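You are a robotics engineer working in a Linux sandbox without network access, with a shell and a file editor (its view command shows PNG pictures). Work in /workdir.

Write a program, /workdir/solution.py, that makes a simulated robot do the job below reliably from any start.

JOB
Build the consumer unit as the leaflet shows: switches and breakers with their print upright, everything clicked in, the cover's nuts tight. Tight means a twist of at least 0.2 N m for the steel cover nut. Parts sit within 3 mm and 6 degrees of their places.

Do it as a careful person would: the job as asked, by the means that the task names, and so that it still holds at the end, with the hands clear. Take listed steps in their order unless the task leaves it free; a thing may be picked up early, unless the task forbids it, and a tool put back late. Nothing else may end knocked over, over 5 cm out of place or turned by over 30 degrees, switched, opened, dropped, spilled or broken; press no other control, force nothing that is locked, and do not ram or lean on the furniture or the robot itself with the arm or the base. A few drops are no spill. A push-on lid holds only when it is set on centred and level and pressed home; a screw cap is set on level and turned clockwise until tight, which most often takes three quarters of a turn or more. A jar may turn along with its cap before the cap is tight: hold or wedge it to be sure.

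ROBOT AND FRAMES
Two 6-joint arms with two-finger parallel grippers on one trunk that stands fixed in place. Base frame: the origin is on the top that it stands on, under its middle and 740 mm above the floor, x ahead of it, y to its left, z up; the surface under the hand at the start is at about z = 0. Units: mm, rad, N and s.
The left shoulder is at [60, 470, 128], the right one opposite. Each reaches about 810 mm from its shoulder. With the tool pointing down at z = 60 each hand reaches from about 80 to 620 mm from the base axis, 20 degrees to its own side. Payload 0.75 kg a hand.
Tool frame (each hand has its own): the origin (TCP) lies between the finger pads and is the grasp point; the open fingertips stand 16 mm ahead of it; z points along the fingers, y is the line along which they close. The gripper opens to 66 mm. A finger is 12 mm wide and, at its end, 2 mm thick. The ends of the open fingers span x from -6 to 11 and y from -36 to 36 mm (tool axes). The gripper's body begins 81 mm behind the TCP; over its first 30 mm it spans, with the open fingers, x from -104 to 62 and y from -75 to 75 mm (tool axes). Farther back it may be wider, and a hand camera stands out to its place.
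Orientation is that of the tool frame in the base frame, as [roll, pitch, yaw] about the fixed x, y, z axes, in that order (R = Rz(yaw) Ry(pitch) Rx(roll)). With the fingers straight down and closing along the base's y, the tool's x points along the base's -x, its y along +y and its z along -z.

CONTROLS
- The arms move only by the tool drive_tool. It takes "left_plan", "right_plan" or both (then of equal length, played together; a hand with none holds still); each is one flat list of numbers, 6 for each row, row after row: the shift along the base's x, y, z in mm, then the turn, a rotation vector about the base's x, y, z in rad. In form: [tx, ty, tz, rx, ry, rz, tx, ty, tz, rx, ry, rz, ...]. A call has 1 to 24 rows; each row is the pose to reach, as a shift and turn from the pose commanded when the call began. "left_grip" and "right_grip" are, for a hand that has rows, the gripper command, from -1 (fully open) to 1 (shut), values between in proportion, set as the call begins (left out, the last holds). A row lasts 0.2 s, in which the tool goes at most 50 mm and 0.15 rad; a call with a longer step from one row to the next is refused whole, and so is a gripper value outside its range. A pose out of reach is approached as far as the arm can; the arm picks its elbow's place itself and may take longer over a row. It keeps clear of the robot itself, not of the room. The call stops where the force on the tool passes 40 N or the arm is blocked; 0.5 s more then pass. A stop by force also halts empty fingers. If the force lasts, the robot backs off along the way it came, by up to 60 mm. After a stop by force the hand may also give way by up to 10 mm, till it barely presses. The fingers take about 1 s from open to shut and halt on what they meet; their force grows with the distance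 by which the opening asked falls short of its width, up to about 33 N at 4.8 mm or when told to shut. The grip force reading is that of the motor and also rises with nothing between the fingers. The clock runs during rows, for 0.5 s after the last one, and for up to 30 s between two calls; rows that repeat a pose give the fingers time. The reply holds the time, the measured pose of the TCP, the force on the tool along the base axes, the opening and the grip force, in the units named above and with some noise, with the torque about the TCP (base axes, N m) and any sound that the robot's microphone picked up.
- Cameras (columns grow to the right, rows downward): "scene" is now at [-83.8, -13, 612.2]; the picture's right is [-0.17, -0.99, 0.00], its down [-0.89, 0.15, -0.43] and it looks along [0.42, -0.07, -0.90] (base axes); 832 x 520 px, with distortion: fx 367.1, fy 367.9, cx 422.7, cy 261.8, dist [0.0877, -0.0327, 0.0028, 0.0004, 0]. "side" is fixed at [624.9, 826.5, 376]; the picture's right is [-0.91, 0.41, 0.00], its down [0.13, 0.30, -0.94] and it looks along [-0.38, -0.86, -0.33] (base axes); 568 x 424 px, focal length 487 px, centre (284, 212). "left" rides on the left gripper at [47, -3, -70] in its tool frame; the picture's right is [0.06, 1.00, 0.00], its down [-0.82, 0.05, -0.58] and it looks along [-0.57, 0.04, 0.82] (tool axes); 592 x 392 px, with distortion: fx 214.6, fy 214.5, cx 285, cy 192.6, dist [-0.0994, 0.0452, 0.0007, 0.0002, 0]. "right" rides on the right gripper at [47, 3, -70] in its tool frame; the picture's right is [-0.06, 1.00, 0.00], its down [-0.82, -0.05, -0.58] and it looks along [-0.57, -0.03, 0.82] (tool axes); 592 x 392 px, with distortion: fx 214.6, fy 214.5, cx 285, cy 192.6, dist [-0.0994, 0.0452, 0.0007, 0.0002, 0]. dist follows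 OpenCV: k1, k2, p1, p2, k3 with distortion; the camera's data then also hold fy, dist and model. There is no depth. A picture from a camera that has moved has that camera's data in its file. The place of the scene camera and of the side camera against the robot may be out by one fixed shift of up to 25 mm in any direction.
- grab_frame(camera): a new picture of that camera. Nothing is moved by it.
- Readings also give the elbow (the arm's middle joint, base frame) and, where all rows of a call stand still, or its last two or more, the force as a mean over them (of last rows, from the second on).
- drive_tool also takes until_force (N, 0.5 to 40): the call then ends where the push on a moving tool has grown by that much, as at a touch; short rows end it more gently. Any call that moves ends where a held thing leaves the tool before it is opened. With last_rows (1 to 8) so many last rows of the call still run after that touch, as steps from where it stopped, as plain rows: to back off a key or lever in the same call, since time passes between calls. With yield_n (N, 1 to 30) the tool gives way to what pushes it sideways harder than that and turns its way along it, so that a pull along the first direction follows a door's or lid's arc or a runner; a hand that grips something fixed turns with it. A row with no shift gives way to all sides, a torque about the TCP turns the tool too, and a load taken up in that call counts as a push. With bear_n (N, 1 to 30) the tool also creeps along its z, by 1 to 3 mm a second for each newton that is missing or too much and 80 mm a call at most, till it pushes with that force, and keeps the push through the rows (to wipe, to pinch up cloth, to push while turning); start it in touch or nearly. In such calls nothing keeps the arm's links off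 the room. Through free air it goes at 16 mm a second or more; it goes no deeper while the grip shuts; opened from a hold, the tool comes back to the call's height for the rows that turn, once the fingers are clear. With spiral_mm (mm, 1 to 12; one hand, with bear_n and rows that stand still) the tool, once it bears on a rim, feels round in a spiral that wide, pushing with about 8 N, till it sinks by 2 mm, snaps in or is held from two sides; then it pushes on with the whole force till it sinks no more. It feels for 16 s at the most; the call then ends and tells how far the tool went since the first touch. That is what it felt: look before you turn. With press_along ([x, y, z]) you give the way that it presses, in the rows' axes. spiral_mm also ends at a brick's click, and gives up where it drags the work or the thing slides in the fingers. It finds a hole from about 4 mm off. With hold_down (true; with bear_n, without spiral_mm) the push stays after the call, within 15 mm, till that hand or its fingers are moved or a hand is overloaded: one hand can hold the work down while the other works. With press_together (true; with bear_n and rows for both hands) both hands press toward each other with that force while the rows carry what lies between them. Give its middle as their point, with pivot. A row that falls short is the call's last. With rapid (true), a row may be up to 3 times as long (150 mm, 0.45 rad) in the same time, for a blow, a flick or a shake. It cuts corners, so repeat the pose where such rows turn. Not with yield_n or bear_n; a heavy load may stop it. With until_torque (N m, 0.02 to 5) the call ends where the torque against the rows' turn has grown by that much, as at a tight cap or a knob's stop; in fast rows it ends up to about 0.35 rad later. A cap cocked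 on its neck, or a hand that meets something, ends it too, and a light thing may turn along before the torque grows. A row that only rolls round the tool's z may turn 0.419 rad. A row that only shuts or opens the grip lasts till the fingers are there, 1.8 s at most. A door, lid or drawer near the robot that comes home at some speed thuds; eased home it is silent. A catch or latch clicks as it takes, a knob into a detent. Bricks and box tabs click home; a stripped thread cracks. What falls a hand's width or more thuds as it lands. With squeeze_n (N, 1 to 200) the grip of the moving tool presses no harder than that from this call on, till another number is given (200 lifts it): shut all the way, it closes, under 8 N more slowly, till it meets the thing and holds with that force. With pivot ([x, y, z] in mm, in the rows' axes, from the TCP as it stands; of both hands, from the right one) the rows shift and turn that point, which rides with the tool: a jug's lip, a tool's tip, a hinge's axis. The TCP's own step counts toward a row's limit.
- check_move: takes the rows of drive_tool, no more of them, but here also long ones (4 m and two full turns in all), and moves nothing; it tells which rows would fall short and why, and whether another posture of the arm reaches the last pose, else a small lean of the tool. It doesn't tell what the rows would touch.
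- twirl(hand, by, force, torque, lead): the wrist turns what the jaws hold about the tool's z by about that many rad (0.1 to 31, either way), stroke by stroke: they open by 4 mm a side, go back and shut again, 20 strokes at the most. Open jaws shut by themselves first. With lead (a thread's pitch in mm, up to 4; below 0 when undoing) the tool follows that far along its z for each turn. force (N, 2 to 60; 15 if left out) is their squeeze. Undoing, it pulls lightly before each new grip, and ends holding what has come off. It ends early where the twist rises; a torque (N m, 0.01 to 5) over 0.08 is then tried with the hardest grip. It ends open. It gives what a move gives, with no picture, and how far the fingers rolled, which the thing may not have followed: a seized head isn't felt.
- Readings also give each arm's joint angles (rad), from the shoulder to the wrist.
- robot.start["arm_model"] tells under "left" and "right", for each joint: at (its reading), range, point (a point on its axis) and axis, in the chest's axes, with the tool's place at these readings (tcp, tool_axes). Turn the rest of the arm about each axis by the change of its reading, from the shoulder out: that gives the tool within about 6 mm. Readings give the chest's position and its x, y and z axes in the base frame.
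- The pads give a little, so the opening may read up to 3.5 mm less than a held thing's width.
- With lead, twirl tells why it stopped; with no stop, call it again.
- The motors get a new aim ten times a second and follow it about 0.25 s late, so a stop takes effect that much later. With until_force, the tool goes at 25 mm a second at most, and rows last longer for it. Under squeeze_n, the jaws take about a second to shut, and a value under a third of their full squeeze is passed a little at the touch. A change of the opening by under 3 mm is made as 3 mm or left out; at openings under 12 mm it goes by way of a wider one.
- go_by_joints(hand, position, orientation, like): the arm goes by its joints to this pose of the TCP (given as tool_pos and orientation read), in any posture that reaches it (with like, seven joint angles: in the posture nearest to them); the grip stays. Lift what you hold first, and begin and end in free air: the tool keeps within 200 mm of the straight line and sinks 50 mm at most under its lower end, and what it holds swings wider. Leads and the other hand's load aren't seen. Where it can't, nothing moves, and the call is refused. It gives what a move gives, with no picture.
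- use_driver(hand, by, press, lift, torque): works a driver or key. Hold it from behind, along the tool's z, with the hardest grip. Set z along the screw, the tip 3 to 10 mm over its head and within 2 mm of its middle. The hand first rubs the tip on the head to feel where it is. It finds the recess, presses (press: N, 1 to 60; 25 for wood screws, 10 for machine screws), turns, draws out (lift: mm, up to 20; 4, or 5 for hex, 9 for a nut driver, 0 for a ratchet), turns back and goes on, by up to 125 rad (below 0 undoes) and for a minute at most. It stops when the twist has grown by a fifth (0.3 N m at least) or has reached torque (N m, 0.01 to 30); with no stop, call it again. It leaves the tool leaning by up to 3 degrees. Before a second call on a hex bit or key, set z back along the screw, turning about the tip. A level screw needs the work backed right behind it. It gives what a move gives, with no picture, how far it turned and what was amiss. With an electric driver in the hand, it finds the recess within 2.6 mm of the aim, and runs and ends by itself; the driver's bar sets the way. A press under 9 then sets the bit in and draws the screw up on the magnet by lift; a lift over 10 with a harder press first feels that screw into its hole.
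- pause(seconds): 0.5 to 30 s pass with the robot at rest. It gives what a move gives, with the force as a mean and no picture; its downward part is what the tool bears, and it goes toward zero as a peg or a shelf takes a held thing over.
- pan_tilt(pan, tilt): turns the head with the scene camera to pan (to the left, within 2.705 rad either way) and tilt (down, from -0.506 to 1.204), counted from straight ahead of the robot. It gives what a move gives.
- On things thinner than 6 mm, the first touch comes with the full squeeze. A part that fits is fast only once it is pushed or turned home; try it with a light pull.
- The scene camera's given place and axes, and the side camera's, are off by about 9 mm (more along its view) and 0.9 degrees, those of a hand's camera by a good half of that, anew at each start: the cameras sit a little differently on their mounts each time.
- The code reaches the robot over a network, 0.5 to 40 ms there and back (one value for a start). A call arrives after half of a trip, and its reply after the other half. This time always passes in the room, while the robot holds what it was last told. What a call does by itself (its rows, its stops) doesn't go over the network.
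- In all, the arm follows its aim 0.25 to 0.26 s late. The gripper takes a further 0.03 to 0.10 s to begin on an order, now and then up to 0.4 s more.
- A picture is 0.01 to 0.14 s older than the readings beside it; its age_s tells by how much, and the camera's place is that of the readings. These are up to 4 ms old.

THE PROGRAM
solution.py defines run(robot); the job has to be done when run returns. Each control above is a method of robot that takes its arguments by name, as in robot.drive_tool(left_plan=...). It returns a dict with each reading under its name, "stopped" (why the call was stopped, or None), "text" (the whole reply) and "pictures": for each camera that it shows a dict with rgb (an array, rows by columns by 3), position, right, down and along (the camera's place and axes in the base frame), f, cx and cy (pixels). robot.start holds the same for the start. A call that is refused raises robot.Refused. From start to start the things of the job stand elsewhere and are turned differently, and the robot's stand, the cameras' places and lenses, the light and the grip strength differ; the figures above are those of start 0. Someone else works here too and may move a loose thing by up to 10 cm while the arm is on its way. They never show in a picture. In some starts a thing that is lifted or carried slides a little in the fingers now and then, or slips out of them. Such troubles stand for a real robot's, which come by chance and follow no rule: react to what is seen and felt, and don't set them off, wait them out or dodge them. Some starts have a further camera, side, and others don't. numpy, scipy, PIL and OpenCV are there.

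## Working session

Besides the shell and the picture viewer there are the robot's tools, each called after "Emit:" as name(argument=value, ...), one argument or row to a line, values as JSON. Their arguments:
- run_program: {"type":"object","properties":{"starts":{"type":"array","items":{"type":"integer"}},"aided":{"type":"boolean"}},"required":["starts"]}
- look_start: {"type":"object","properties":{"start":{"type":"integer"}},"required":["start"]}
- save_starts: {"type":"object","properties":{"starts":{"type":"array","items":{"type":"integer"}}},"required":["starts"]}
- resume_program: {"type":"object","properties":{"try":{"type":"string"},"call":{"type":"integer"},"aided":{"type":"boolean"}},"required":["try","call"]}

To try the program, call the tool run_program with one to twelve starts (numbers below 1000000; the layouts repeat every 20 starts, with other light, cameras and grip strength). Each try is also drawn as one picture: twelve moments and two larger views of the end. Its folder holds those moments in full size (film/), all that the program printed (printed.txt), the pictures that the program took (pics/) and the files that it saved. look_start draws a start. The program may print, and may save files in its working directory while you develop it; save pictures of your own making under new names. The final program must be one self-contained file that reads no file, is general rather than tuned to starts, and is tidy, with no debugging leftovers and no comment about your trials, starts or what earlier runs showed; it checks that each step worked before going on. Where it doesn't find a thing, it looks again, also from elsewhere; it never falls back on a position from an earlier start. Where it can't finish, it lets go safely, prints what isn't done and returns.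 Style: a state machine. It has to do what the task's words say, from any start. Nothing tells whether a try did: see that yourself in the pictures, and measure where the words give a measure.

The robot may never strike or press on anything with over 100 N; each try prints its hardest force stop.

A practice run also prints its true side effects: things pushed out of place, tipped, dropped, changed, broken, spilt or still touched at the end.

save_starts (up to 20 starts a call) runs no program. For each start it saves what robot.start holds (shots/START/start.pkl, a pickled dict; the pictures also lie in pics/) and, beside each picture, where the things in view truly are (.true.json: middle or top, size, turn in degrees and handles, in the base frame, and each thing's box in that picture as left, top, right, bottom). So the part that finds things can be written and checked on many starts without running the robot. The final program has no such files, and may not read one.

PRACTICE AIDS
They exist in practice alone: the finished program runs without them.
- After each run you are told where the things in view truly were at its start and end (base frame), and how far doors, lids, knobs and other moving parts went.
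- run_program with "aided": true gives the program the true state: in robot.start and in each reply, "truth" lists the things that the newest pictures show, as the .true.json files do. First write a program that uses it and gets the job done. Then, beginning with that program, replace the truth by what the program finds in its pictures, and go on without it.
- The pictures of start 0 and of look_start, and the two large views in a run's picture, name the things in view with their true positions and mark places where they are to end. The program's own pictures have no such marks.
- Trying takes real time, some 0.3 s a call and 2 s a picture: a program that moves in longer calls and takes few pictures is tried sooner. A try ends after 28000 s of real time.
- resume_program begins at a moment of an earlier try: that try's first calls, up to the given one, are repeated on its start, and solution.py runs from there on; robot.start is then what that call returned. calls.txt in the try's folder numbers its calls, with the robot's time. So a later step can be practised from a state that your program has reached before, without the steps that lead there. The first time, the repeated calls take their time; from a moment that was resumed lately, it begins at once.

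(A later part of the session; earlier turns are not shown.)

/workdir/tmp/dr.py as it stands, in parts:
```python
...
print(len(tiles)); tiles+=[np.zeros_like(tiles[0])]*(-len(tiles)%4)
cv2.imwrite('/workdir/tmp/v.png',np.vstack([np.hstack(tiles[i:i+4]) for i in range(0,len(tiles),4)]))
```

View /workdir/runs/028_start212/film.png

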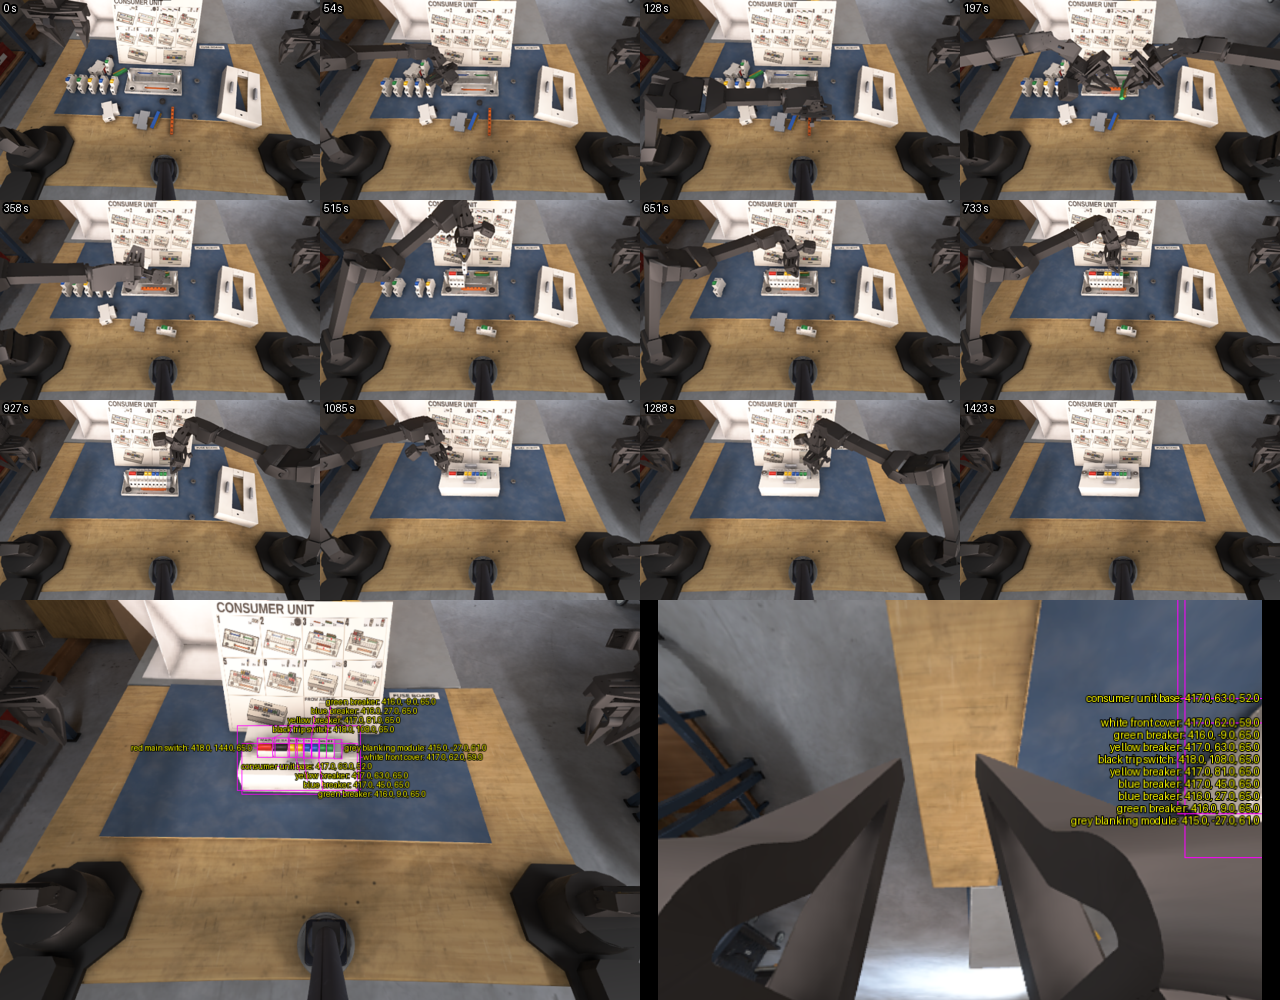

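```bash
cd /workdir; cat > tmp/ends.py <<'EOF'
"""ends.py RUN: crops of the last film frame round the unit"""
import sys,glob,cv2,numpy as np
tiles=[]
for d in sorted(glob.glob(f'/workdir/runs/{sys.argv[1]}_start*')):
    im=cv2.imread(sorted(glob.glob(d+'/film/*'))[-1])
    c=cv2.resize(im[90:230,220:420],None,fx=2,fy=2,interpolation=cv2.INTER_CUBIC)
    cv2.putText(c,d.split('start')[1],(4,20),0,.7,(0,255,255),2); tiles.append(c)
while len(tiles)%4: tiles.append(tiles[0]*0)
cv2.imwrite('/workdir/tmp/v.png',np.vstack([np.hstack(tiles[i:i+4]) for i in range(0,len(tiles),4)]))
EOF
python3 tmp/ends.py 028
```

```text
(no output)
```

View /workdir/tmp/v.png

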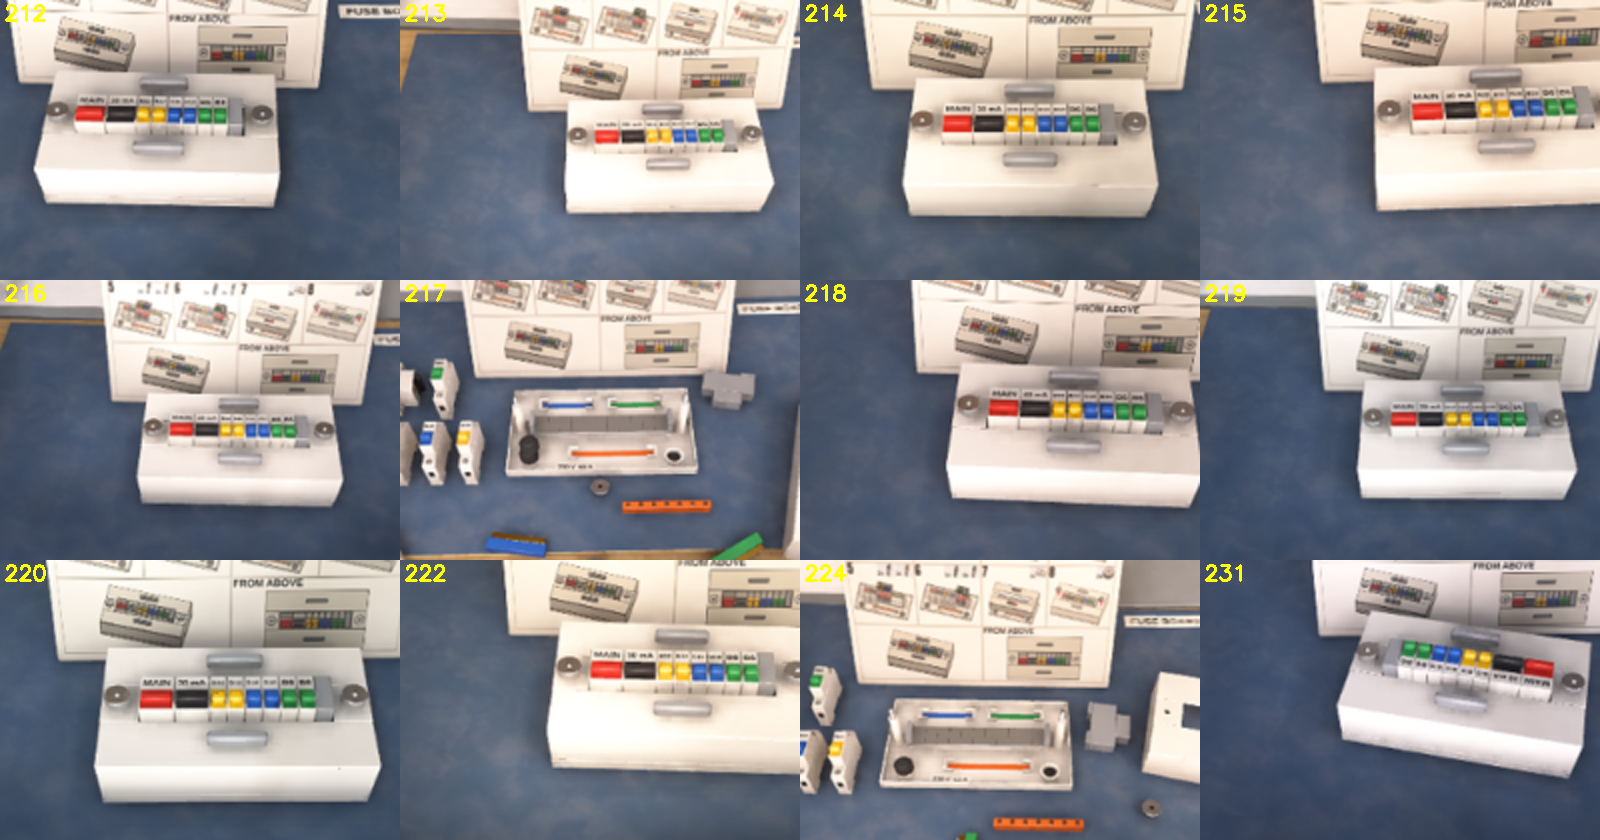

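```bash
cd /workdir; cp solution.py tmp/solution_v28.py; rm -rf tmp/src_v28; cp -r src tmp/src_v28
wc solution.py; python3 -m pyflakes solution.py 2>&1 | head; awk 'length>135' solution.py | wc -l; grep -n "#" solution.py | grep -v "^.*# ----" | cut -c1-160 | head -40; grep -n "open(\|print(\|import " solution.py | cut -c1-140; sed -n 1,30p solution.py; python3 -c "
import importlib.util,time
t=time.time(); s=importlib.util.spec_from_file_location('s','solution.py'); m=importlib.util.module_from_spec(s); s.loader.exec_module(m); print('import ok',time.time()-t)"; rm -rf __pycache__; df -h /workdir | tail -1
```

```text
  2791  17207 143741 solution.py
python3.13: No module named pyflakes
0
133:# A material's look under white light: the logs of red and of blue over green, how far these may
134:# stray, the range of its brightest channel, and how telling it is.
238:        # Any first few of the face points are a fair sample, with more than their share on small patches.
295:# The joint angles used here: inside the joints' ranges, and away from a straight elbow or wrist.
394:# The rail, the motor, the blind housing and the camera.
559:# How a part goes in: the heights over its seat at which it meets what guides it and at which it is surely
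560:# inside that, how well it has to be lined up, how far along the rail it is aimed off, and whether it clicks.
649:# Kinds that are searched for together, and those that differ by the colour of their levers alone.
654:# The leaflet's steps: a kind of part, and its seat in the base.
1555:# The camera's post and the arms' pedestals; the leaflet with its stand, in the leaflet's own frame.
1698:# Corners of the hand that come nearest to the ground, and where the hands meet to pass a part over.
2288:    # Finding things
2397:    # Moving a part
2553:    # Building it in
2743:    # When things go wrong, and at the end
8:import collections
9:import contextlib
10:import functools
11:import itertools
12:import math
13:import re
14:from math import pi, radians
16:import cv2
17:import numpy as np
18:from numpy.linalg import norm
19:from scipy.sparse import csr_matrix
20:from scipy.sparse.csgraph import dijkstra
21:from scipy.spatial import ConvexHull
22:from scipy.spatial.transform import Rotation
1218:    def reopen(self, part):
2262:                print(f'Setback at {self.rig.time:.0f} s: {setback}')
2739:            scene.reopen(self.part)
2778:        print('Not done:', ', '.join(kind.name for kind, _ in self.scene.steps))
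2783:            print('Not done: a part has come out of its latch')
"""Builds the consumer unit that the leaflet shows.

The parts are found by fitting solid models to the edges in the pictures; the same fits calibrate
the soft arms while they work. A planner strings picks, hand-overs and set-downs together until a
hand holds a part the way it goes in, and a state machine carries that out and checks each step.
Lengths are in mm, angles in rad, poses are 4 x 4 matrices.
"""
import collections
import contextlib
import functools
import itertools
import math
import re
from math import pi, radians

import cv2
import numpy as np
from numpy.linalg import norm
from scipy.sparse import csr_matrix
from scipy.sparse.csgraph import dijkstra
from scipy.spatial import ConvexHull
from scipy.spatial.transform import Rotation

cv2.setNumThreads(1)


# ---------------------------------------------------------------- poses

UP = np.array([0.0, 0.0, 1.0])

import ok 1.9439725875854492
/dev/vda        252G  4.6G   77G   6% /
```

Emit:
run_program(
  starts=[243,244,245,246,247,248,249,250,251,252],
)

```text
start 243: the program ran to its end; ended at 1566 s after 1050 calls; force stops 1, the hardest at 40 N; side effects: none; picture: runs/031_start243/film.png
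truly, at the start (base frame, mm): consumer unit base middle [419.0, -64.0, 52.0], turned -91.0 degrees; orange busbar middle [215.0, -228.0, 16.0], turned 39.0 degrees; white front cover middle [410.0, -366.0, 43.0], turned 95.0 degrees; cable grommet middle [542.0, 242.0, 20.0], turned 4.0 degrees; cable grommet middle [306.0, 355.0, 20.0], turned 89.0 degrees; blue neutral bar middle [207.0, -30.0, 14.0], turned 30.0 degrees; green earth bar middle [230.0, 73.0, 15.0], turned 166.0 degrees; red main switch middle [205.0, 229.0, 25.0], turned 177.0 degrees; black trip switch middle [240.0, 326.0, 27.0], turned -174.0 degrees; yellow breaker middle [372.0, 227.0, 46.0], turned -91.0 degrees; yellow breaker middle [371.0, 127.0, 46.0], turned -91.0 degrees; blue breaker middle [374.0, 327.0, 46.0], turned -91.0 degrees; blue breaker middle [372.0, 177.0, 46.0], turned -91.0 degrees; green breaker middle [373.0, 277.0, 46.0], turned -91.0 degrees; green breaker middle [497.0, 180.0, 46.0], turned -91.0 degrees; grey blanking module middle [220.0, -108.0, 18.0], turned 175.0 degrees
truly, at the end (base frame, mm): consumer unit base middle [418.0, -63.0, 52.0], turned -91.0 degrees; orange busbar middle [376.0, -79.0, 20.0], turned 89.0 degrees; white front cover middle [417.0, -63.0, 59.0], turned -91.0 degrees; cable grommet middle [365.0, -171.0, 25.0], turned 134.0 degrees; cable grommet middle [367.0, 45.0, 25.0], turned 89.0 degrees; blue neutral bar middle [475.0, -9.0, 26.0], turned -90.0 degrees; green earth bar middle [473.0, -119.0, 26.0], turned -90.0 degrees; red main switch middle [419.0, 18.0, 65.0], turned -90.0 degrees; black trip switch middle [418.0, -18.0, 65.0], turned -90.0 degrees; yellow breaker middle [418.0, -45.0, 65.0], turned -91.0 degrees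; yellow breaker middle [418.0, -63.0, 65.0], turned -91.0 degrees; blue breaker middle [418.0, -81.0, 65.0], turned -91.0 degrees; blue breaker middle [417.0, -99.0, 65.0], turned -91.0 degrees; green breaker middle [417.0, -117.0, 65.0], turned -91.0 degrees; green breaker middle [417.0, -135.0, 65.0], turned -91.0 degrees; grey blanking module middle [417.0, -153.0, 61.0], turned -90.0 degrees

start 244: the program ran to its end; ended at 1648 s after 1045 calls; force stops 2, the hardest at 40 N; side effects: none; picture: runs/031_start244/film.png
truly, at the start (base frame, mm): consumer unit base middle [363.0, 52.0, 52.0], turned -91.0 degrees; orange busbar middle [222.0, -36.0, 16.0], turned -91.0 degrees; white front cover middle [360.0, -348.0, 43.0], turned -104.0 degrees; cable grommet middle [190.0, 225.0, 20.0], turned 33.0 degrees; cable grommet middle [137.0, 165.0, 14.0], turned -83.0 degrees; blue neutral bar middle [151.0, -21.0, 14.0], turned 44.0 degrees; green earth bar middle [168.0, 63.0, 15.0], turned 175.0 degrees; red main switch middle [505.0, 491.0, 25.0], turned 89.0 degrees; black trip switch middle [422.0, 482.0, 27.0], turned 87.0 degrees; yellow breaker middle [317.0, 342.0, 46.0], turned -91.0 degrees; yellow breaker middle [316.0, 242.0, 46.0], turned -91.0 degrees; blue breaker middle [318.0, 442.0, 46.0], turned -91.0 degrees; blue breaker middle [316.0, 292.0, 46.0], turned -91.0 degrees; green breaker middle [318.0, 392.0, 46.0], turned -91.0 degrees; green breaker middle [441.0, 296.0, 46.0], turned -91.0 degrees; grey blanking module middle [393.0, -150.0, 18.0], turned -110.0 degrees
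truly, at the end (base frame, mm): consumer unit base middle [363.0, 52.0, 52.0], turned -91.0 degrees; orange busbar middle [321.0, 37.0, 20.0], turned -91.0 degrees; white front cover middle [362.0, 51.0, 59.0], turned 89.0 degrees; cable grommet middle [312.0, 161.0, 25.0], turned 66.0 degrees; cable grommet middle [310.0, -55.0, 25.0], turned 25.0 degrees; blue neutral bar middle [420.0, 106.0, 26.0], turned 89.0 degrees; green earth bar middle [418.0, -4.0, 26.0], turned 89.0 degrees; red main switch middle [364.0, 133.0, 65.0], turned -90.0 degrees; black trip switch middle [364.0, 97.0, 65.0], turned -91.0 degrees; yellow breaker middle [363.0, 70.0, 65.0], turned -91.0 degrees; yellow breaker middle [363.0, 52.0, 65.0], turned -91.0 degrees; blue breaker middle [363.0, 34.0, 65.0], turned -91.0 degrees; blue breaker middle [363.0, 16.0, 65.0], turned -91.0 degrees; green breaker middle [362.0, -2.0, 65.0], turned -91.0 degrees; green breaker middle [362.0, -20.0, 65.0], turned -91.0 degrees; grey blanking module middle [362.0, -38.0, 61.0], turned 89.0 degrees
Setback at 596 s: the trip switch is not home
Setback at 1124 s: the nut is not on its stud
Setback at 1139 s: the nut is not on its stud
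Setback at 1332 s: the right arm stopped: stopped in row 9 (right hand): the held thing left the tool; the commanded pose is now the measured one
Setback at 1399 s: the nut is not on its stud
Setback at 1459 s: the nut is not on its stud
Setback at 1551 s: the nut is not on its stud
Setback at 1564 s: no way was found to move the nut

start 245: the program ran to its end; ended at 1526 s after 1035 calls; force stops 0; side effects: none; picture: runs/031_start245/film.png
truly, at the start (base frame, mm): consumer unit base middle [390.0, -67.0, 52.0], turned -88.0 degrees; orange busbar middle [243.0, 131.0, 16.0], turned 91.0 degrees; white front cover middle [350.0, -480.0, 43.0], turned -170.0 degrees; cable grommet middle [196.0, 347.0, 20.0], turned 131.0 degrees; cable grommet middle [396.0, 338.0, 20.0], turned 165.0 degrees; blue neutral bar middle [195.0, -207.0, 15.0], turned -16.0 degrees; green earth bar middle [199.0, 15.0, 15.0], turned -115.0 degrees; red main switch middle [475.0, 348.0, 27.0], turned 121.0 degrees; black trip switch middle [453.0, 241.0, 46.0], turned -88.0 degrees; yellow breaker middle [329.0, 221.0, 46.0], turned -88.0 degrees; yellow breaker middle [333.0, 121.0, 46.0], turned -88.0 degrees; blue breaker middle [325.0, 321.0, 46.0], turned -88.0 degrees; blue breaker middle [331.0, 171.0, 46.0], turned -88.0 degrees; green breaker middle [327.0, 271.0, 46.0], turned -88.0 degrees; green breaker middle [455.0, 181.0, 46.0], turned -88.0 degrees; grey blanking module middle [480.0, -269.0, 18.0], turned -164.0 degrees
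truly, at the end (base frame, mm): consumer unit base middle [390.0, -67.0, 52.0], turned -88.0 degrees; orange busbar middle [348.0, -84.0, 20.0], turned -88.0 degrees; white front cover middle [388.0, -68.0, 59.0], turned 92.0 degrees; cable grommet middle [334.0, 39.0, 25.0], turned 116.0 degrees; cable grommet middle [342.0, -177.0, 25.0], turned 169.0 degrees; blue neutral bar middle [444.0, -10.0, 26.0], turned 92.0 degrees; green earth bar middle [448.0, -120.0, 26.0], turned 92.0 degrees; red main switch middle [387.0, 14.0, 65.0], turned -88.0 degrees; black trip switch middle [388.0, -22.0, 65.0], turned -88.0 degrees; yellow breaker middle [389.0, -49.0, 65.0], turned -88.0 degrees; yellow breaker middle [390.0, -67.0, 65.0], turned -87.0 degrees; blue breaker middle [390.0, -85.0, 65.0], turned -88.0 degrees; blue breaker middle [391.0, -103.0, 65.0], turned -88.0 degrees; green breaker middle [392.0, -121.0, 65.0], turned -88.0 degrees; green breaker middle [392.0, -139.0, 65.0], turned -88.0 degrees; grey blanking module middle [393.0, -157.0, 61.0], turned 92.0 degrees
Setback at 1310 s: the fingers have slipped off the nut

start 246: the program ran to its end; ended at 1592 s after 1050 calls; force stops 1, the hardest at 42 N; side effects: none; picture: runs/031_start246/film.png
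truly, at the start (base frame, mm): consumer unit base middle [405.0, -58.0, 52.0], turned -90.0 degrees; orange busbar middle [271.0, -196.0, 16.0], turned -93.0 degrees; white front cover middle [407.0, -418.0, 43.0], turned 177.0 degrees; cable grommet middle [218.0, 288.0, 20.0], turned 21.0 degrees; cable grommet middle [480.0, 326.0, 20.0], turned 77.0 degrees; blue neutral bar middle [203.0, -74.0, 15.0], turned 91.0 degrees; green earth bar middle [195.0, 67.0, 14.0], turned 5.0 degrees; red main switch middle [177.0, 142.0, 23.0], turned 180.0 degrees; black trip switch middle [483.0, 385.0, 25.0], turned 87.0 degrees; yellow breaker middle [358.0, 233.0, 46.0], turned -90.0 degrees; yellow breaker middle [357.0, 133.0, 46.0], turned -90.0 degrees; blue breaker middle [359.0, 333.0, 46.0], turned -90.0 degrees; blue breaker middle [357.0, 183.0, 46.0], turned -90.0 degrees; green breaker middle [358.0, 283.0, 46.0], turned -90.0 degrees; green breaker middle [482.0, 187.0, 46.0], turned -90.0 degrees; grey blanking module middle [390.0, -273.0, 18.0], turned 21.0 degrees
truly, at the end (base frame, mm): consumer unit base middle [403.0, -58.0, 52.0], turned -91.0 degrees; orange busbar middle [361.0, -73.0, 20.0], turned -91.0 degrees; white front cover middle [402.0, -59.0, 59.0], turned 88.0 degrees; cable grommet middle [349.0, -165.0, 25.0], turned -32.0 degrees; cable grommet middle [354.0, 51.0, 25.0], turned 7.0 degrees; blue neutral bar middle [461.0, -5.0, 26.0], turned 89.0 degrees; green earth bar middle [458.0, -115.0, 26.0], turned -91.0 degrees; red main switch middle [405.0, 23.0, 65.0], turned -91.0 degrees; black trip switch middle [404.0, -13.0, 65.0], turned -91.0 degrees; yellow breaker middle [404.0, -40.0, 65.0], turned -92.0 degrees;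 yellow breaker middle [403.0, -58.0, 65.0], turned -91.0 degrees; blue breaker middle [403.0, -76.0, 65.0], turned -92.0 degrees; blue breaker middle [402.0, -94.0, 65.0], turned -92.0 degrees; green breaker middle [402.0, -112.0, 65.0], turned -92.0 degrees; green breaker middle [401.0, -130.0, 65.0], turned -91.0 degrees; grey blanking module middle [401.0, -149.0, 61.0], turned -91.0 degrees

start 247: the program ran to its end; ended at 1460 s after 1006 calls; force stops 0; side effects: none; picture: runs/031_start247/film.png
truly, at the start (base frame, mm): consumer unit base middle [409.0, 27.0, 52.0], turned -90.0 degrees; orange busbar middle [269.0, -64.0, 16.0], turned -90.0 degrees; white front cover middle [305.0, -345.0, 43.0], turned 165.0 degrees; cable grommet middle [260.0, 53.0, 20.0], turned 117.0 degrees; cable grommet middle [206.0, 94.0, 20.0], turned 97.0 degrees; blue neutral bar middle [263.0, 356.0, 15.0], turned -97.0 degrees; green earth bar middle [229.0, -24.0, 15.0], turned -86.0 degrees; red main switch middle [567.0, 407.0, 27.0], turned 101.0 degrees; black trip switch middle [481.0, 332.0, 46.0], turned -90.0 degrees; yellow breaker middle [356.0, 316.0, 46.0], turned -90.0 degrees; yellow breaker middle [357.0, 216.0, 46.0], turned -90.0 degrees; blue breaker middle [356.0, 416.0, 46.0], turned -90.0 degrees; blue breaker middle [357.0, 266.0, 46.0], turned -90.0 degrees; green breaker middle [356.0, 366.0, 46.0], turned -90.0 degrees; green breaker middle [482.0, 272.0, 46.0], turned -90.0 degrees; grey blanking module middle [500.0, -222.0, 18.0], turned 26.0 degrees
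truly, at the end (base frame, mm): consumer unit base middle [408.0, 27.0, 52.0], turned -90.0 degrees; orange busbar middle [366.0, 10.0, 20.0], turned -90.0 degrees; white front cover middle [407.0, 25.0, 59.0], turned 90.0 degrees; cable grommet middle [357.0, -81.0, 25.0], turned 91.0 degrees; cable grommet middle [355.0, 135.0, 25.0], turned 140.0 degrees; blue neutral bar middle [464.0, 82.0, 26.0], turned -90.0 degrees; green earth bar middle [464.0, -28.0, 26.0], turned 91.0 degrees; red main switch middle [407.0, 108.0, 65.0], turned -90.0 degrees; black trip switch middle [408.0, 72.0, 65.0], turned -90.0 degrees; yellow breaker middle [408.0, 45.0, 65.0], turned -90.0 degrees; yellow breaker middle [408.0, 27.0, 65.0], turned -90.0 degrees; blue breaker middle [408.0, 9.0, 65.0], turned -90.0 degrees; blue breaker middle [408.0, -9.0, 65.0], turned -89.0 degrees; green breaker middle [408.0, -27.0, 65.0], turned -90.0 degrees; green breaker middle [409.0, -45.0, 65.0], turned -90.0 degrees; grey blanking module middle [409.0, -63.0, 61.0], turned -90.0 degrees
Setback at 591 s: the left arm stopped: stopped in row 7 (left hand): the held thing left the tool; the commanded pose is now the measured one

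start 248: the program ran to its end; ended at 994 s after 578 calls; force stops 1, the hardest at 40 N; side effects: none; picture: runs/031_start248/film.png
truly, at the start (base frame, mm): consumer unit base middle [402.0, -28.0, 52.0], turned -92.0 degrees; orange busbar middle [203.0, -25.0, 16.0], turned 71.0 degrees; white front cover middle [336.0, -395.0, 43.0], turned 12.0 degrees; cable grommet middle [566.0, 355.0, 20.0], turned 63.0 degrees; cable grommet middle [183.0, 357.0, 14.0], turned 95.0 degrees; blue neutral bar middle [236.0, 143.0, 15.0], turned 68.0 degrees; green earth bar middle [295.0, -30.0, 15.0], turned -92.0 degrees; red main switch middle [471.0, 347.0, 27.0], turned 99.0 degrees; black trip switch middle [487.0, 274.0, 46.0], turned -92.0 degrees; yellow breaker middle [362.0, 263.0, 46.0], turned -92.0 degrees; yellow breaker middle [358.0, 163.0, 46.0], turned -92.0 degrees; blue breaker middle [365.0, 363.0, 46.0], turned -92.0 degrees; blue breaker middle [360.0, 213.0, 46.0], turned -92.0 degrees; green breaker middle [363.0, 313.0, 46.0], turned -92.0 degrees; green breaker middle [485.0, 214.0, 46.0], turned -92.0 degrees; grey blanking module middle [395.0, -213.0, 42.0], turned -92.0 degrees
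truly, at the end (base frame, mm): consumer unit base middle [402.0, -28.0, 52.0], turned -92.0 degrees; orange busbar middle [359.0, -43.0, 20.0], turned 88.0 degrees; white front cover middle [336.0, -395.0, 43.0], turned 12.0 degrees; cable grommet middle [353.0, 81.0, 25.0], turned 29.0 degrees; cable grommet middle [346.0, -134.0, 25.0], turned 153.0 degrees; blue neutral bar middle [460.0, 25.0, 26.0], turned 88.0 degrees; green earth bar middle [456.0, -85.0, 26.0], turned -91.0 degrees; red main switch middle [405.0, 53.0, 65.0], turned -92.0 degrees; black trip switch middle [403.0, 17.0, 65.0], turned -92.0 degrees; yellow breaker middle [84.0, 51.0, 9.0], turned 83.0 degrees; yellow breaker middle [402.0, -10.0, 65.0], turned -92.0 degrees; blue breaker middle [365.0, 363.0, 46.0], turned -92.0 degrees; blue breaker middle [360.0, 213.0, 46.0], turned -92.0 degrees; green breaker middle [363.0, 313.0, 46.0], turned -92.0 degrees; green breaker middle [485.0, 214.0, 46.0], turned -92.0 degrees; grey blanking module middle [395.0, -213.0, 42.0], turned -92.0 degrees
Setback at 546 s: the right arm stopped: stopped in row 13 (right hand): the held thing left the tool; the commanded pose is now the measured one
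Setback at 671 s: no way was found to move the yellow breaker
Setback at 682 s: no way was found to move the yellow breaker
Setback at 712 s: no way was found to move the yellow breaker
Setback at 726 s: no way was found to move the yellow breaker
Setback at 741 s: no way was found to move the yellow breaker
Setback at 936 s: no way was found to move the yellow breaker
Setback at 958 s: no way was found to move the yellow breaker
Not done: yellow breaker, blue breaker, blue breaker, green breaker, green breaker, blanking module, cover, nut, nut

start 249: the program ran to its end; ended at 1556 s after 1056 calls; force stops 1, the hardest at 40 N; side effects: none; picture: runs/031_start249/film.png
truly, at the start (base frame, mm): consumer unit base middle [424.0, -55.0, 52.0], turned -90.0 degrees; orange busbar middle [231.0, -89.0, 16.0], turned -65.0 degrees; white front cover middle [445.0, -445.0, 43.0], turned -24.0 degrees; cable grommet middle [314.0, 393.0, 14.0], turned -3.0 degrees; cable grommet middle [260.0, 254.0, 20.0], turned -63.0 degrees; blue neutral bar middle [196.0, 139.0, 6.0], turned 96.0 degrees; green earth bar middle [317.0, -76.0, 15.0], turned -88.0 degrees; red main switch middle [570.0, 333.0, 27.0], turned -167.0 degrees; black trip switch middle [476.0, 399.0, 23.0], turned 90.0 degrees; yellow breaker middle [374.0, 235.0, 46.0], turned -90.0 degrees; yellow breaker middle [374.0, 135.0, 46.0], turned -90.0 degrees; blue breaker middle [374.0, 335.0, 46.0], turned -90.0 degrees; blue breaker middle [374.0, 185.0, 46.0], turned -90.0 degrees; green breaker middle [374.0, 285.0, 46.0], turned -90.0 degrees; green breaker middle [499.0, 190.0, 46.0], turned -90.0 degrees; grey blanking module middle [433.0, -252.0, 18.0], turned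 89.0 degrees
truly, at the end (base frame, mm): consumer unit base middle [424.0, -55.0, 52.0], turned -90.0 degrees; orange busbar middle [381.0, -72.0, 20.0], turned -90.0 degrees; white front cover middle [423.0, -55.0, 59.0], turned 90.0 degrees; cable grommet middle [371.0, 53.0, 25.0], turned -156.0 degrees; cable grommet middle [372.0, -163.0, 25.0], turned -133.0 degrees; blue neutral bar middle [480.0, 0.0, 26.0], turned 90.0 degrees; green earth bar middle [480.0, -110.0, 26.0], turned -89.0 degrees; red main switch middle [423.0, 26.0, 65.0], turned -90.0 degrees; black trip switch middle [424.0, -10.0, 65.0], turned -90.0 degrees; yellow breaker middle [424.0, -37.0, 65.0], turned -90.0 degrees; yellow breaker middle [424.0, -55.0, 65.0], turned -90.0 degrees; blue breaker middle [424.0, -73.0, 65.0], turned -90.0 degrees; blue breaker middle [424.0, -91.0, 65.0], turned -90.0 degrees; green breaker middle [424.0, -109.0, 65.0], turned -90.0 degrees; green breaker middle [424.0, -127.0, 65.0], turned -90.0 degrees; grey blanking module middle [424.0, -145.0, 61.0], turned 90.0 degrees

start 250: the program ran to its end; ended at 1596 s after 1076 calls; force stops 2, the hardest at 40 N; side effects: none; picture: runs/031_start250/film.png
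truly, at the start (base frame, mm): consumer unit base middle [413.0, 50.0, 52.0], turned -90.0 degrees; orange busbar middle [233.0, -55.0, 16.0], turned 3.0 degrees; white front cover middle [278.0, -282.0, 43.0], turned 176.0 degrees; cable grommet middle [249.0, 260.0, 20.0], turned -23.0 degrees; cable grommet middle [198.0, 350.0, 13.0], turned 52.0 degrees; blue neutral bar middle [190.0, 180.0, 12.0], turned -31.0 degrees; green earth bar middle [215.0, 19.0, 15.0], turned -20.0 degrees; red main switch middle [576.0, 475.0, 27.0], turned 64.0 degrees; black trip switch middle [255.0, 427.0, 27.0], turned -175.0 degrees; yellow breaker middle [363.0, 340.0, 46.0], turned -90.0 degrees; yellow breaker middle [363.0, 240.0, 46.0], turned -90.0 degrees; blue breaker middle [363.0, 440.0, 46.0], turned -90.0 degrees; blue breaker middle [363.0, 290.0, 46.0], turned -90.0 degrees; green breaker middle [363.0, 390.0, 46.0], turned -90.0 degrees; green breaker middle [488.0, 295.0, 46.0], turned -90.0 degrees; grey blanking module middle [413.0, -135.0, 42.0], turned -90.0 degrees
truly, at the end (base frame, mm): consumer unit base middle [412.0, 50.0, 52.0], turned -90.0 degrees; orange busbar middle [371.0, 34.0, 20.0], turned 90.0 degrees; white front cover middle [411.0, 50.0, 59.0], turned -90.0 degrees; cable grommet middle [360.0, -58.0, 25.0], turned -144.0 degrees; cable grommet middle [360.0, 158.0, 25.0], turned -35.0 degrees; blue neutral bar middle [468.0, 105.0, 26.0], turned 90.0 degrees; green earth bar middle [468.0, -5.0, 26.0], turned 90.0 degrees; red main switch middle [412.0, 131.0, 65.0], turned -90.0 degrees; black trip switch middle [412.0, 95.0, 65.0], turned -90.0 degrees; yellow breaker middle [412.0, 68.0, 65.0], turned -90.0 degrees; yellow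 breaker middle [412.0, 50.0, 65.0], turned -90.0 degrees; blue breaker middle [412.0, 32.0, 65.0], turned -90.0 degrees; blue breaker middle [412.0, 14.0, 65.0], turned -90.0 degrees; green breaker middle [412.0, -4.0, 65.0], turned -90.0 degrees; green breaker middle [412.0, -22.0, 65.0], turned -90.0 degrees; grey blanking module middle [412.0, -40.0, 61.0], turned -90.0 degrees
Setback at 126 s: the grommet does not go into its seat
Setback at 362 s: the right arm is held up
Setback at 371 s: the right arm is held up
Setback at 647 s: the trip switch does not come down

start 251: the program ran to its end; ended at 1268 s after 864 calls; force stops 0; side effects: cu cover is still touched; picture: runs/031_start251/film.png
truly, at the start (base frame, mm): consumer unit base middle [404.0, -52.0, 52.0], turned 78.0 degrees; orange busbar middle [271.0, -156.0, 16.0], turned -90.0 degrees; white front cover middle [441.0, -403.0, 43.0], turned 0.0 degrees; cable grommet middle [250.0, 348.0, 20.0], turned 156.0 degrees; cable grommet middle [193.0, 278.0, 13.0], turned 54.0 degrees; blue neutral bar middle [192.0, 99.0, 6.0], turned -91.0 degrees; green earth bar middle [211.0, -26.0, 15.0], turned 120.0 degrees; red main switch middle [581.0, 216.0, 27.0], turned 175.0 degrees; black trip switch middle [506.0, 333.0, 27.0], turned 12.0 degrees; yellow breaker middle [360.0, 224.0, 46.0], turned -90.0 degrees; yellow breaker middle [361.0, 124.0, 46.0], turned -90.0 degrees; blue breaker middle [360.0, 324.0, 46.0], turned -90.0 degrees; blue breaker middle [360.0, 174.0, 46.0], turned -90.0 degrees; green breaker middle [360.0, 274.0, 46.0], turned -90.0 degrees; green breaker middle [485.0, 179.0, 46.0], turned -90.0 degrees; grey blanking module middle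 [357.0, -231.0, 18.0], turned 98.0 degrees
truly, at the end (base frame, mm): consumer unit base middle [404.0, -52.0, 52.0], turned 78.0 degrees; orange busbar middle [448.0, -45.0, 20.0], turned 78.0 degrees; white front cover middle [290.0, -528.0, 79.0], turned 0.0 degrees; cable grommet middle [477.0, 43.0, 25.0], turned -2.0 degrees; cable grommet middle [431.0, -168.0, 25.0], turned 72.0 degrees; blue neutral bar middle [337.0, -93.0, 26.0], turned 78.0 degrees; green earth bar middle [361.0, 14.0, 26.0], turned 78.0 degrees; red main switch middle [386.0, -131.0, 65.0], turned 78.0 degrees; black trip switch middle [394.0, -96.0, 65.0], turned 78.0 degrees; yellow breaker middle [404.0, -52.0, 65.0], turned 78.0 degrees; yellow breaker middle [400.0, -69.0, 65.0], turned 78.0 degrees; blue breaker middle [411.0, -16.0, 65.0], turned 78.0 degrees; blue breaker middle [407.0, -34.0, 65.0], turned 78.0 degrees; green breaker middle [419.0, 19.0, 65.0], turned 78.0 degrees; green breaker middle [415.0, 1.0, 65.0], turned 78.0 degrees; grey blanking module middle [423.0, 36.0, 61.0], turned -102.0 degrees
Setback at 294 s: no way was found to move the neutral bar
Setback at 1183 s: the cover does not go into its seat
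Setback at 1187 s: no way was found to move the cover
Setback at 1198 s: no way was found to move the cover
Setback at 1199 s: no way was found to move the cover
Setback at 1200 s: no way was found to move the cover
Setback at 1201 s: no way was found to move the cover
Setback at 1202 s: no way was found to move the cover
Setback at 1202 s: no way was found to move the cover
Setback at 1203 s: no way was found to move the cover
Setback at 1204 s: no way was found to move the cover
Setback at 1205 s: no way was found to move the cover
Setback at 1206 s: no way was found to move the cover
Setback at 1207 s: no way was found to move the cover
Setback at 1208 s: no way was found to move the cover
Setback at 1209 s: no way was found to move the cover
Setback at 1210 s: no way was found to move the cover
Setback at 1210 s: no way was found to move the cover
Setback at 1211 s: no way was found to move the cover
Setback at 1212 s: no way was found to move the cover
Setback at 1213 s: no way was found to move the cover
Setback at 1214 s: no way was found to move the cover
Setback at 1215 s: no way was found to move the cover
Setback at 1216 s: no way was found to move the cover
Setback at 1217 s: no way was found to move the cover
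Setback at 1218 s: no way was found to move the cover
Setback at 1219 s: no way was found to move the cover
Setback at 1220 s: no way was found to move the cover
Setback at 1221 s: no way was found to move the cover
Setback at 1222 s: no way was found to move the cover
Setback at 1222 s: no way was found to move the cover
Setback at 1223 s: no way was found to move the cover
Setback at 1224 s: no way was found to move the cover
Setback at 1225 s: no way was found to move the cover
Setback at 1226 s: no way was found to move the cover
Setback at 1227 s: no way was found to move the cover
Setback at 1228 s: no way was found to move the cover
Setback at 1229 s: no way was found to move the cover
Setback at 1230 s: no way was found to move the cover
Setback at 1231 s: no way was found to move the cover
Not done: cover, nut, nut

start 252: the program ran to its end; ended at 1373 s after 948 calls; force stops 0; side effects: none; picture: runs/031_start252/film.png
truly, at the start (base frame, mm): consumer unit base middle [417.0, 63.0, 52.0], turned -91.0 degrees; orange busbar middle [200.0, -28.0, 15.0], turned 178.0 degrees; white front cover middle [335.0, -340.0, 42.0], turned 165.0 degrees; cable grommet middle [294.0, 17.0, 20.0], turned -95.0 degrees; cable grommet middle [580.0, 324.0, 20.0], turned 99.0 degrees; blue neutral bar middle [200.0, 42.0, 13.0], turned -21.0 degrees; green earth bar middle [473.0, 253.0, 15.0], turned 130.0 degrees; red main switch middle [479.0, 356.0, 27.0], turned -125.0 degrees; black trip switch middle [233.0, 240.0, 27.0], turned -177.0 degrees; yellow breaker middle [372.0, 354.0, 46.0], turned -91.0 degrees; yellow breaker middle [370.0, 254.0, 46.0], turned -91.0 degrees; blue breaker middle [373.0, 454.0, 46.0], turned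 -91.0 degrees; blue breaker middle [371.0, 304.0, 46.0], turned -91.0 degrees; green breaker middle [373.0, 404.0, 46.0], turned -91.0 degrees; green breaker middle [496.0, 307.0, 46.0], turned -91.0 degrees; grey blanking module middle [198.0, 108.0, 15.0], turned 179.0 degrees
truly, at the end (base frame, mm): consumer unit base middle [417.0, 63.0, 52.0], turned -91.0 degrees; orange busbar middle [375.0, 48.0, 20.0], turned -91.0 degrees; white front cover middle [416.0, 62.0, 59.0], turned 89.0 degrees; cable grommet middle [363.0, -44.0, 25.0], turned -133.0 degrees; cable grommet middle [367.0, 172.0, 25.0], turned 159.0 degrees; blue neutral bar middle [474.0, 117.0, 26.0], turned -91.0 degrees; green earth bar middle [472.0, 7.0, 26.0], turned 89.0 degrees; red main switch middle [418.0, 144.0, 65.0], turned -91.0 degrees; black trip switch middle [418.0, 108.0, 65.0], turned -91.0 degrees; yellow breaker middle [417.0, 81.0, 65.0], turned -91.0 degrees; yellow breaker middle [417.0, 63.0, 65.0], turned -91.0 degrees; blue breaker middle [417.0, 45.0, 65.0], turned -91.0 degrees; blue breaker middle [416.0, 27.0, 65.0], turned -91.0 degrees; green breaker middle [416.0, 9.0, 65.0], turned -91.0 degrees; green breaker middle [416.0, -9.0, 65.0], turned -91.0 degrees; grey blanking module middle [416.0, -27.0, 61.0], turned 89.0 degrees
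Setback at 205 s: the right arm can not go there
Setback at 347 s: no way was found to move the main switch
```

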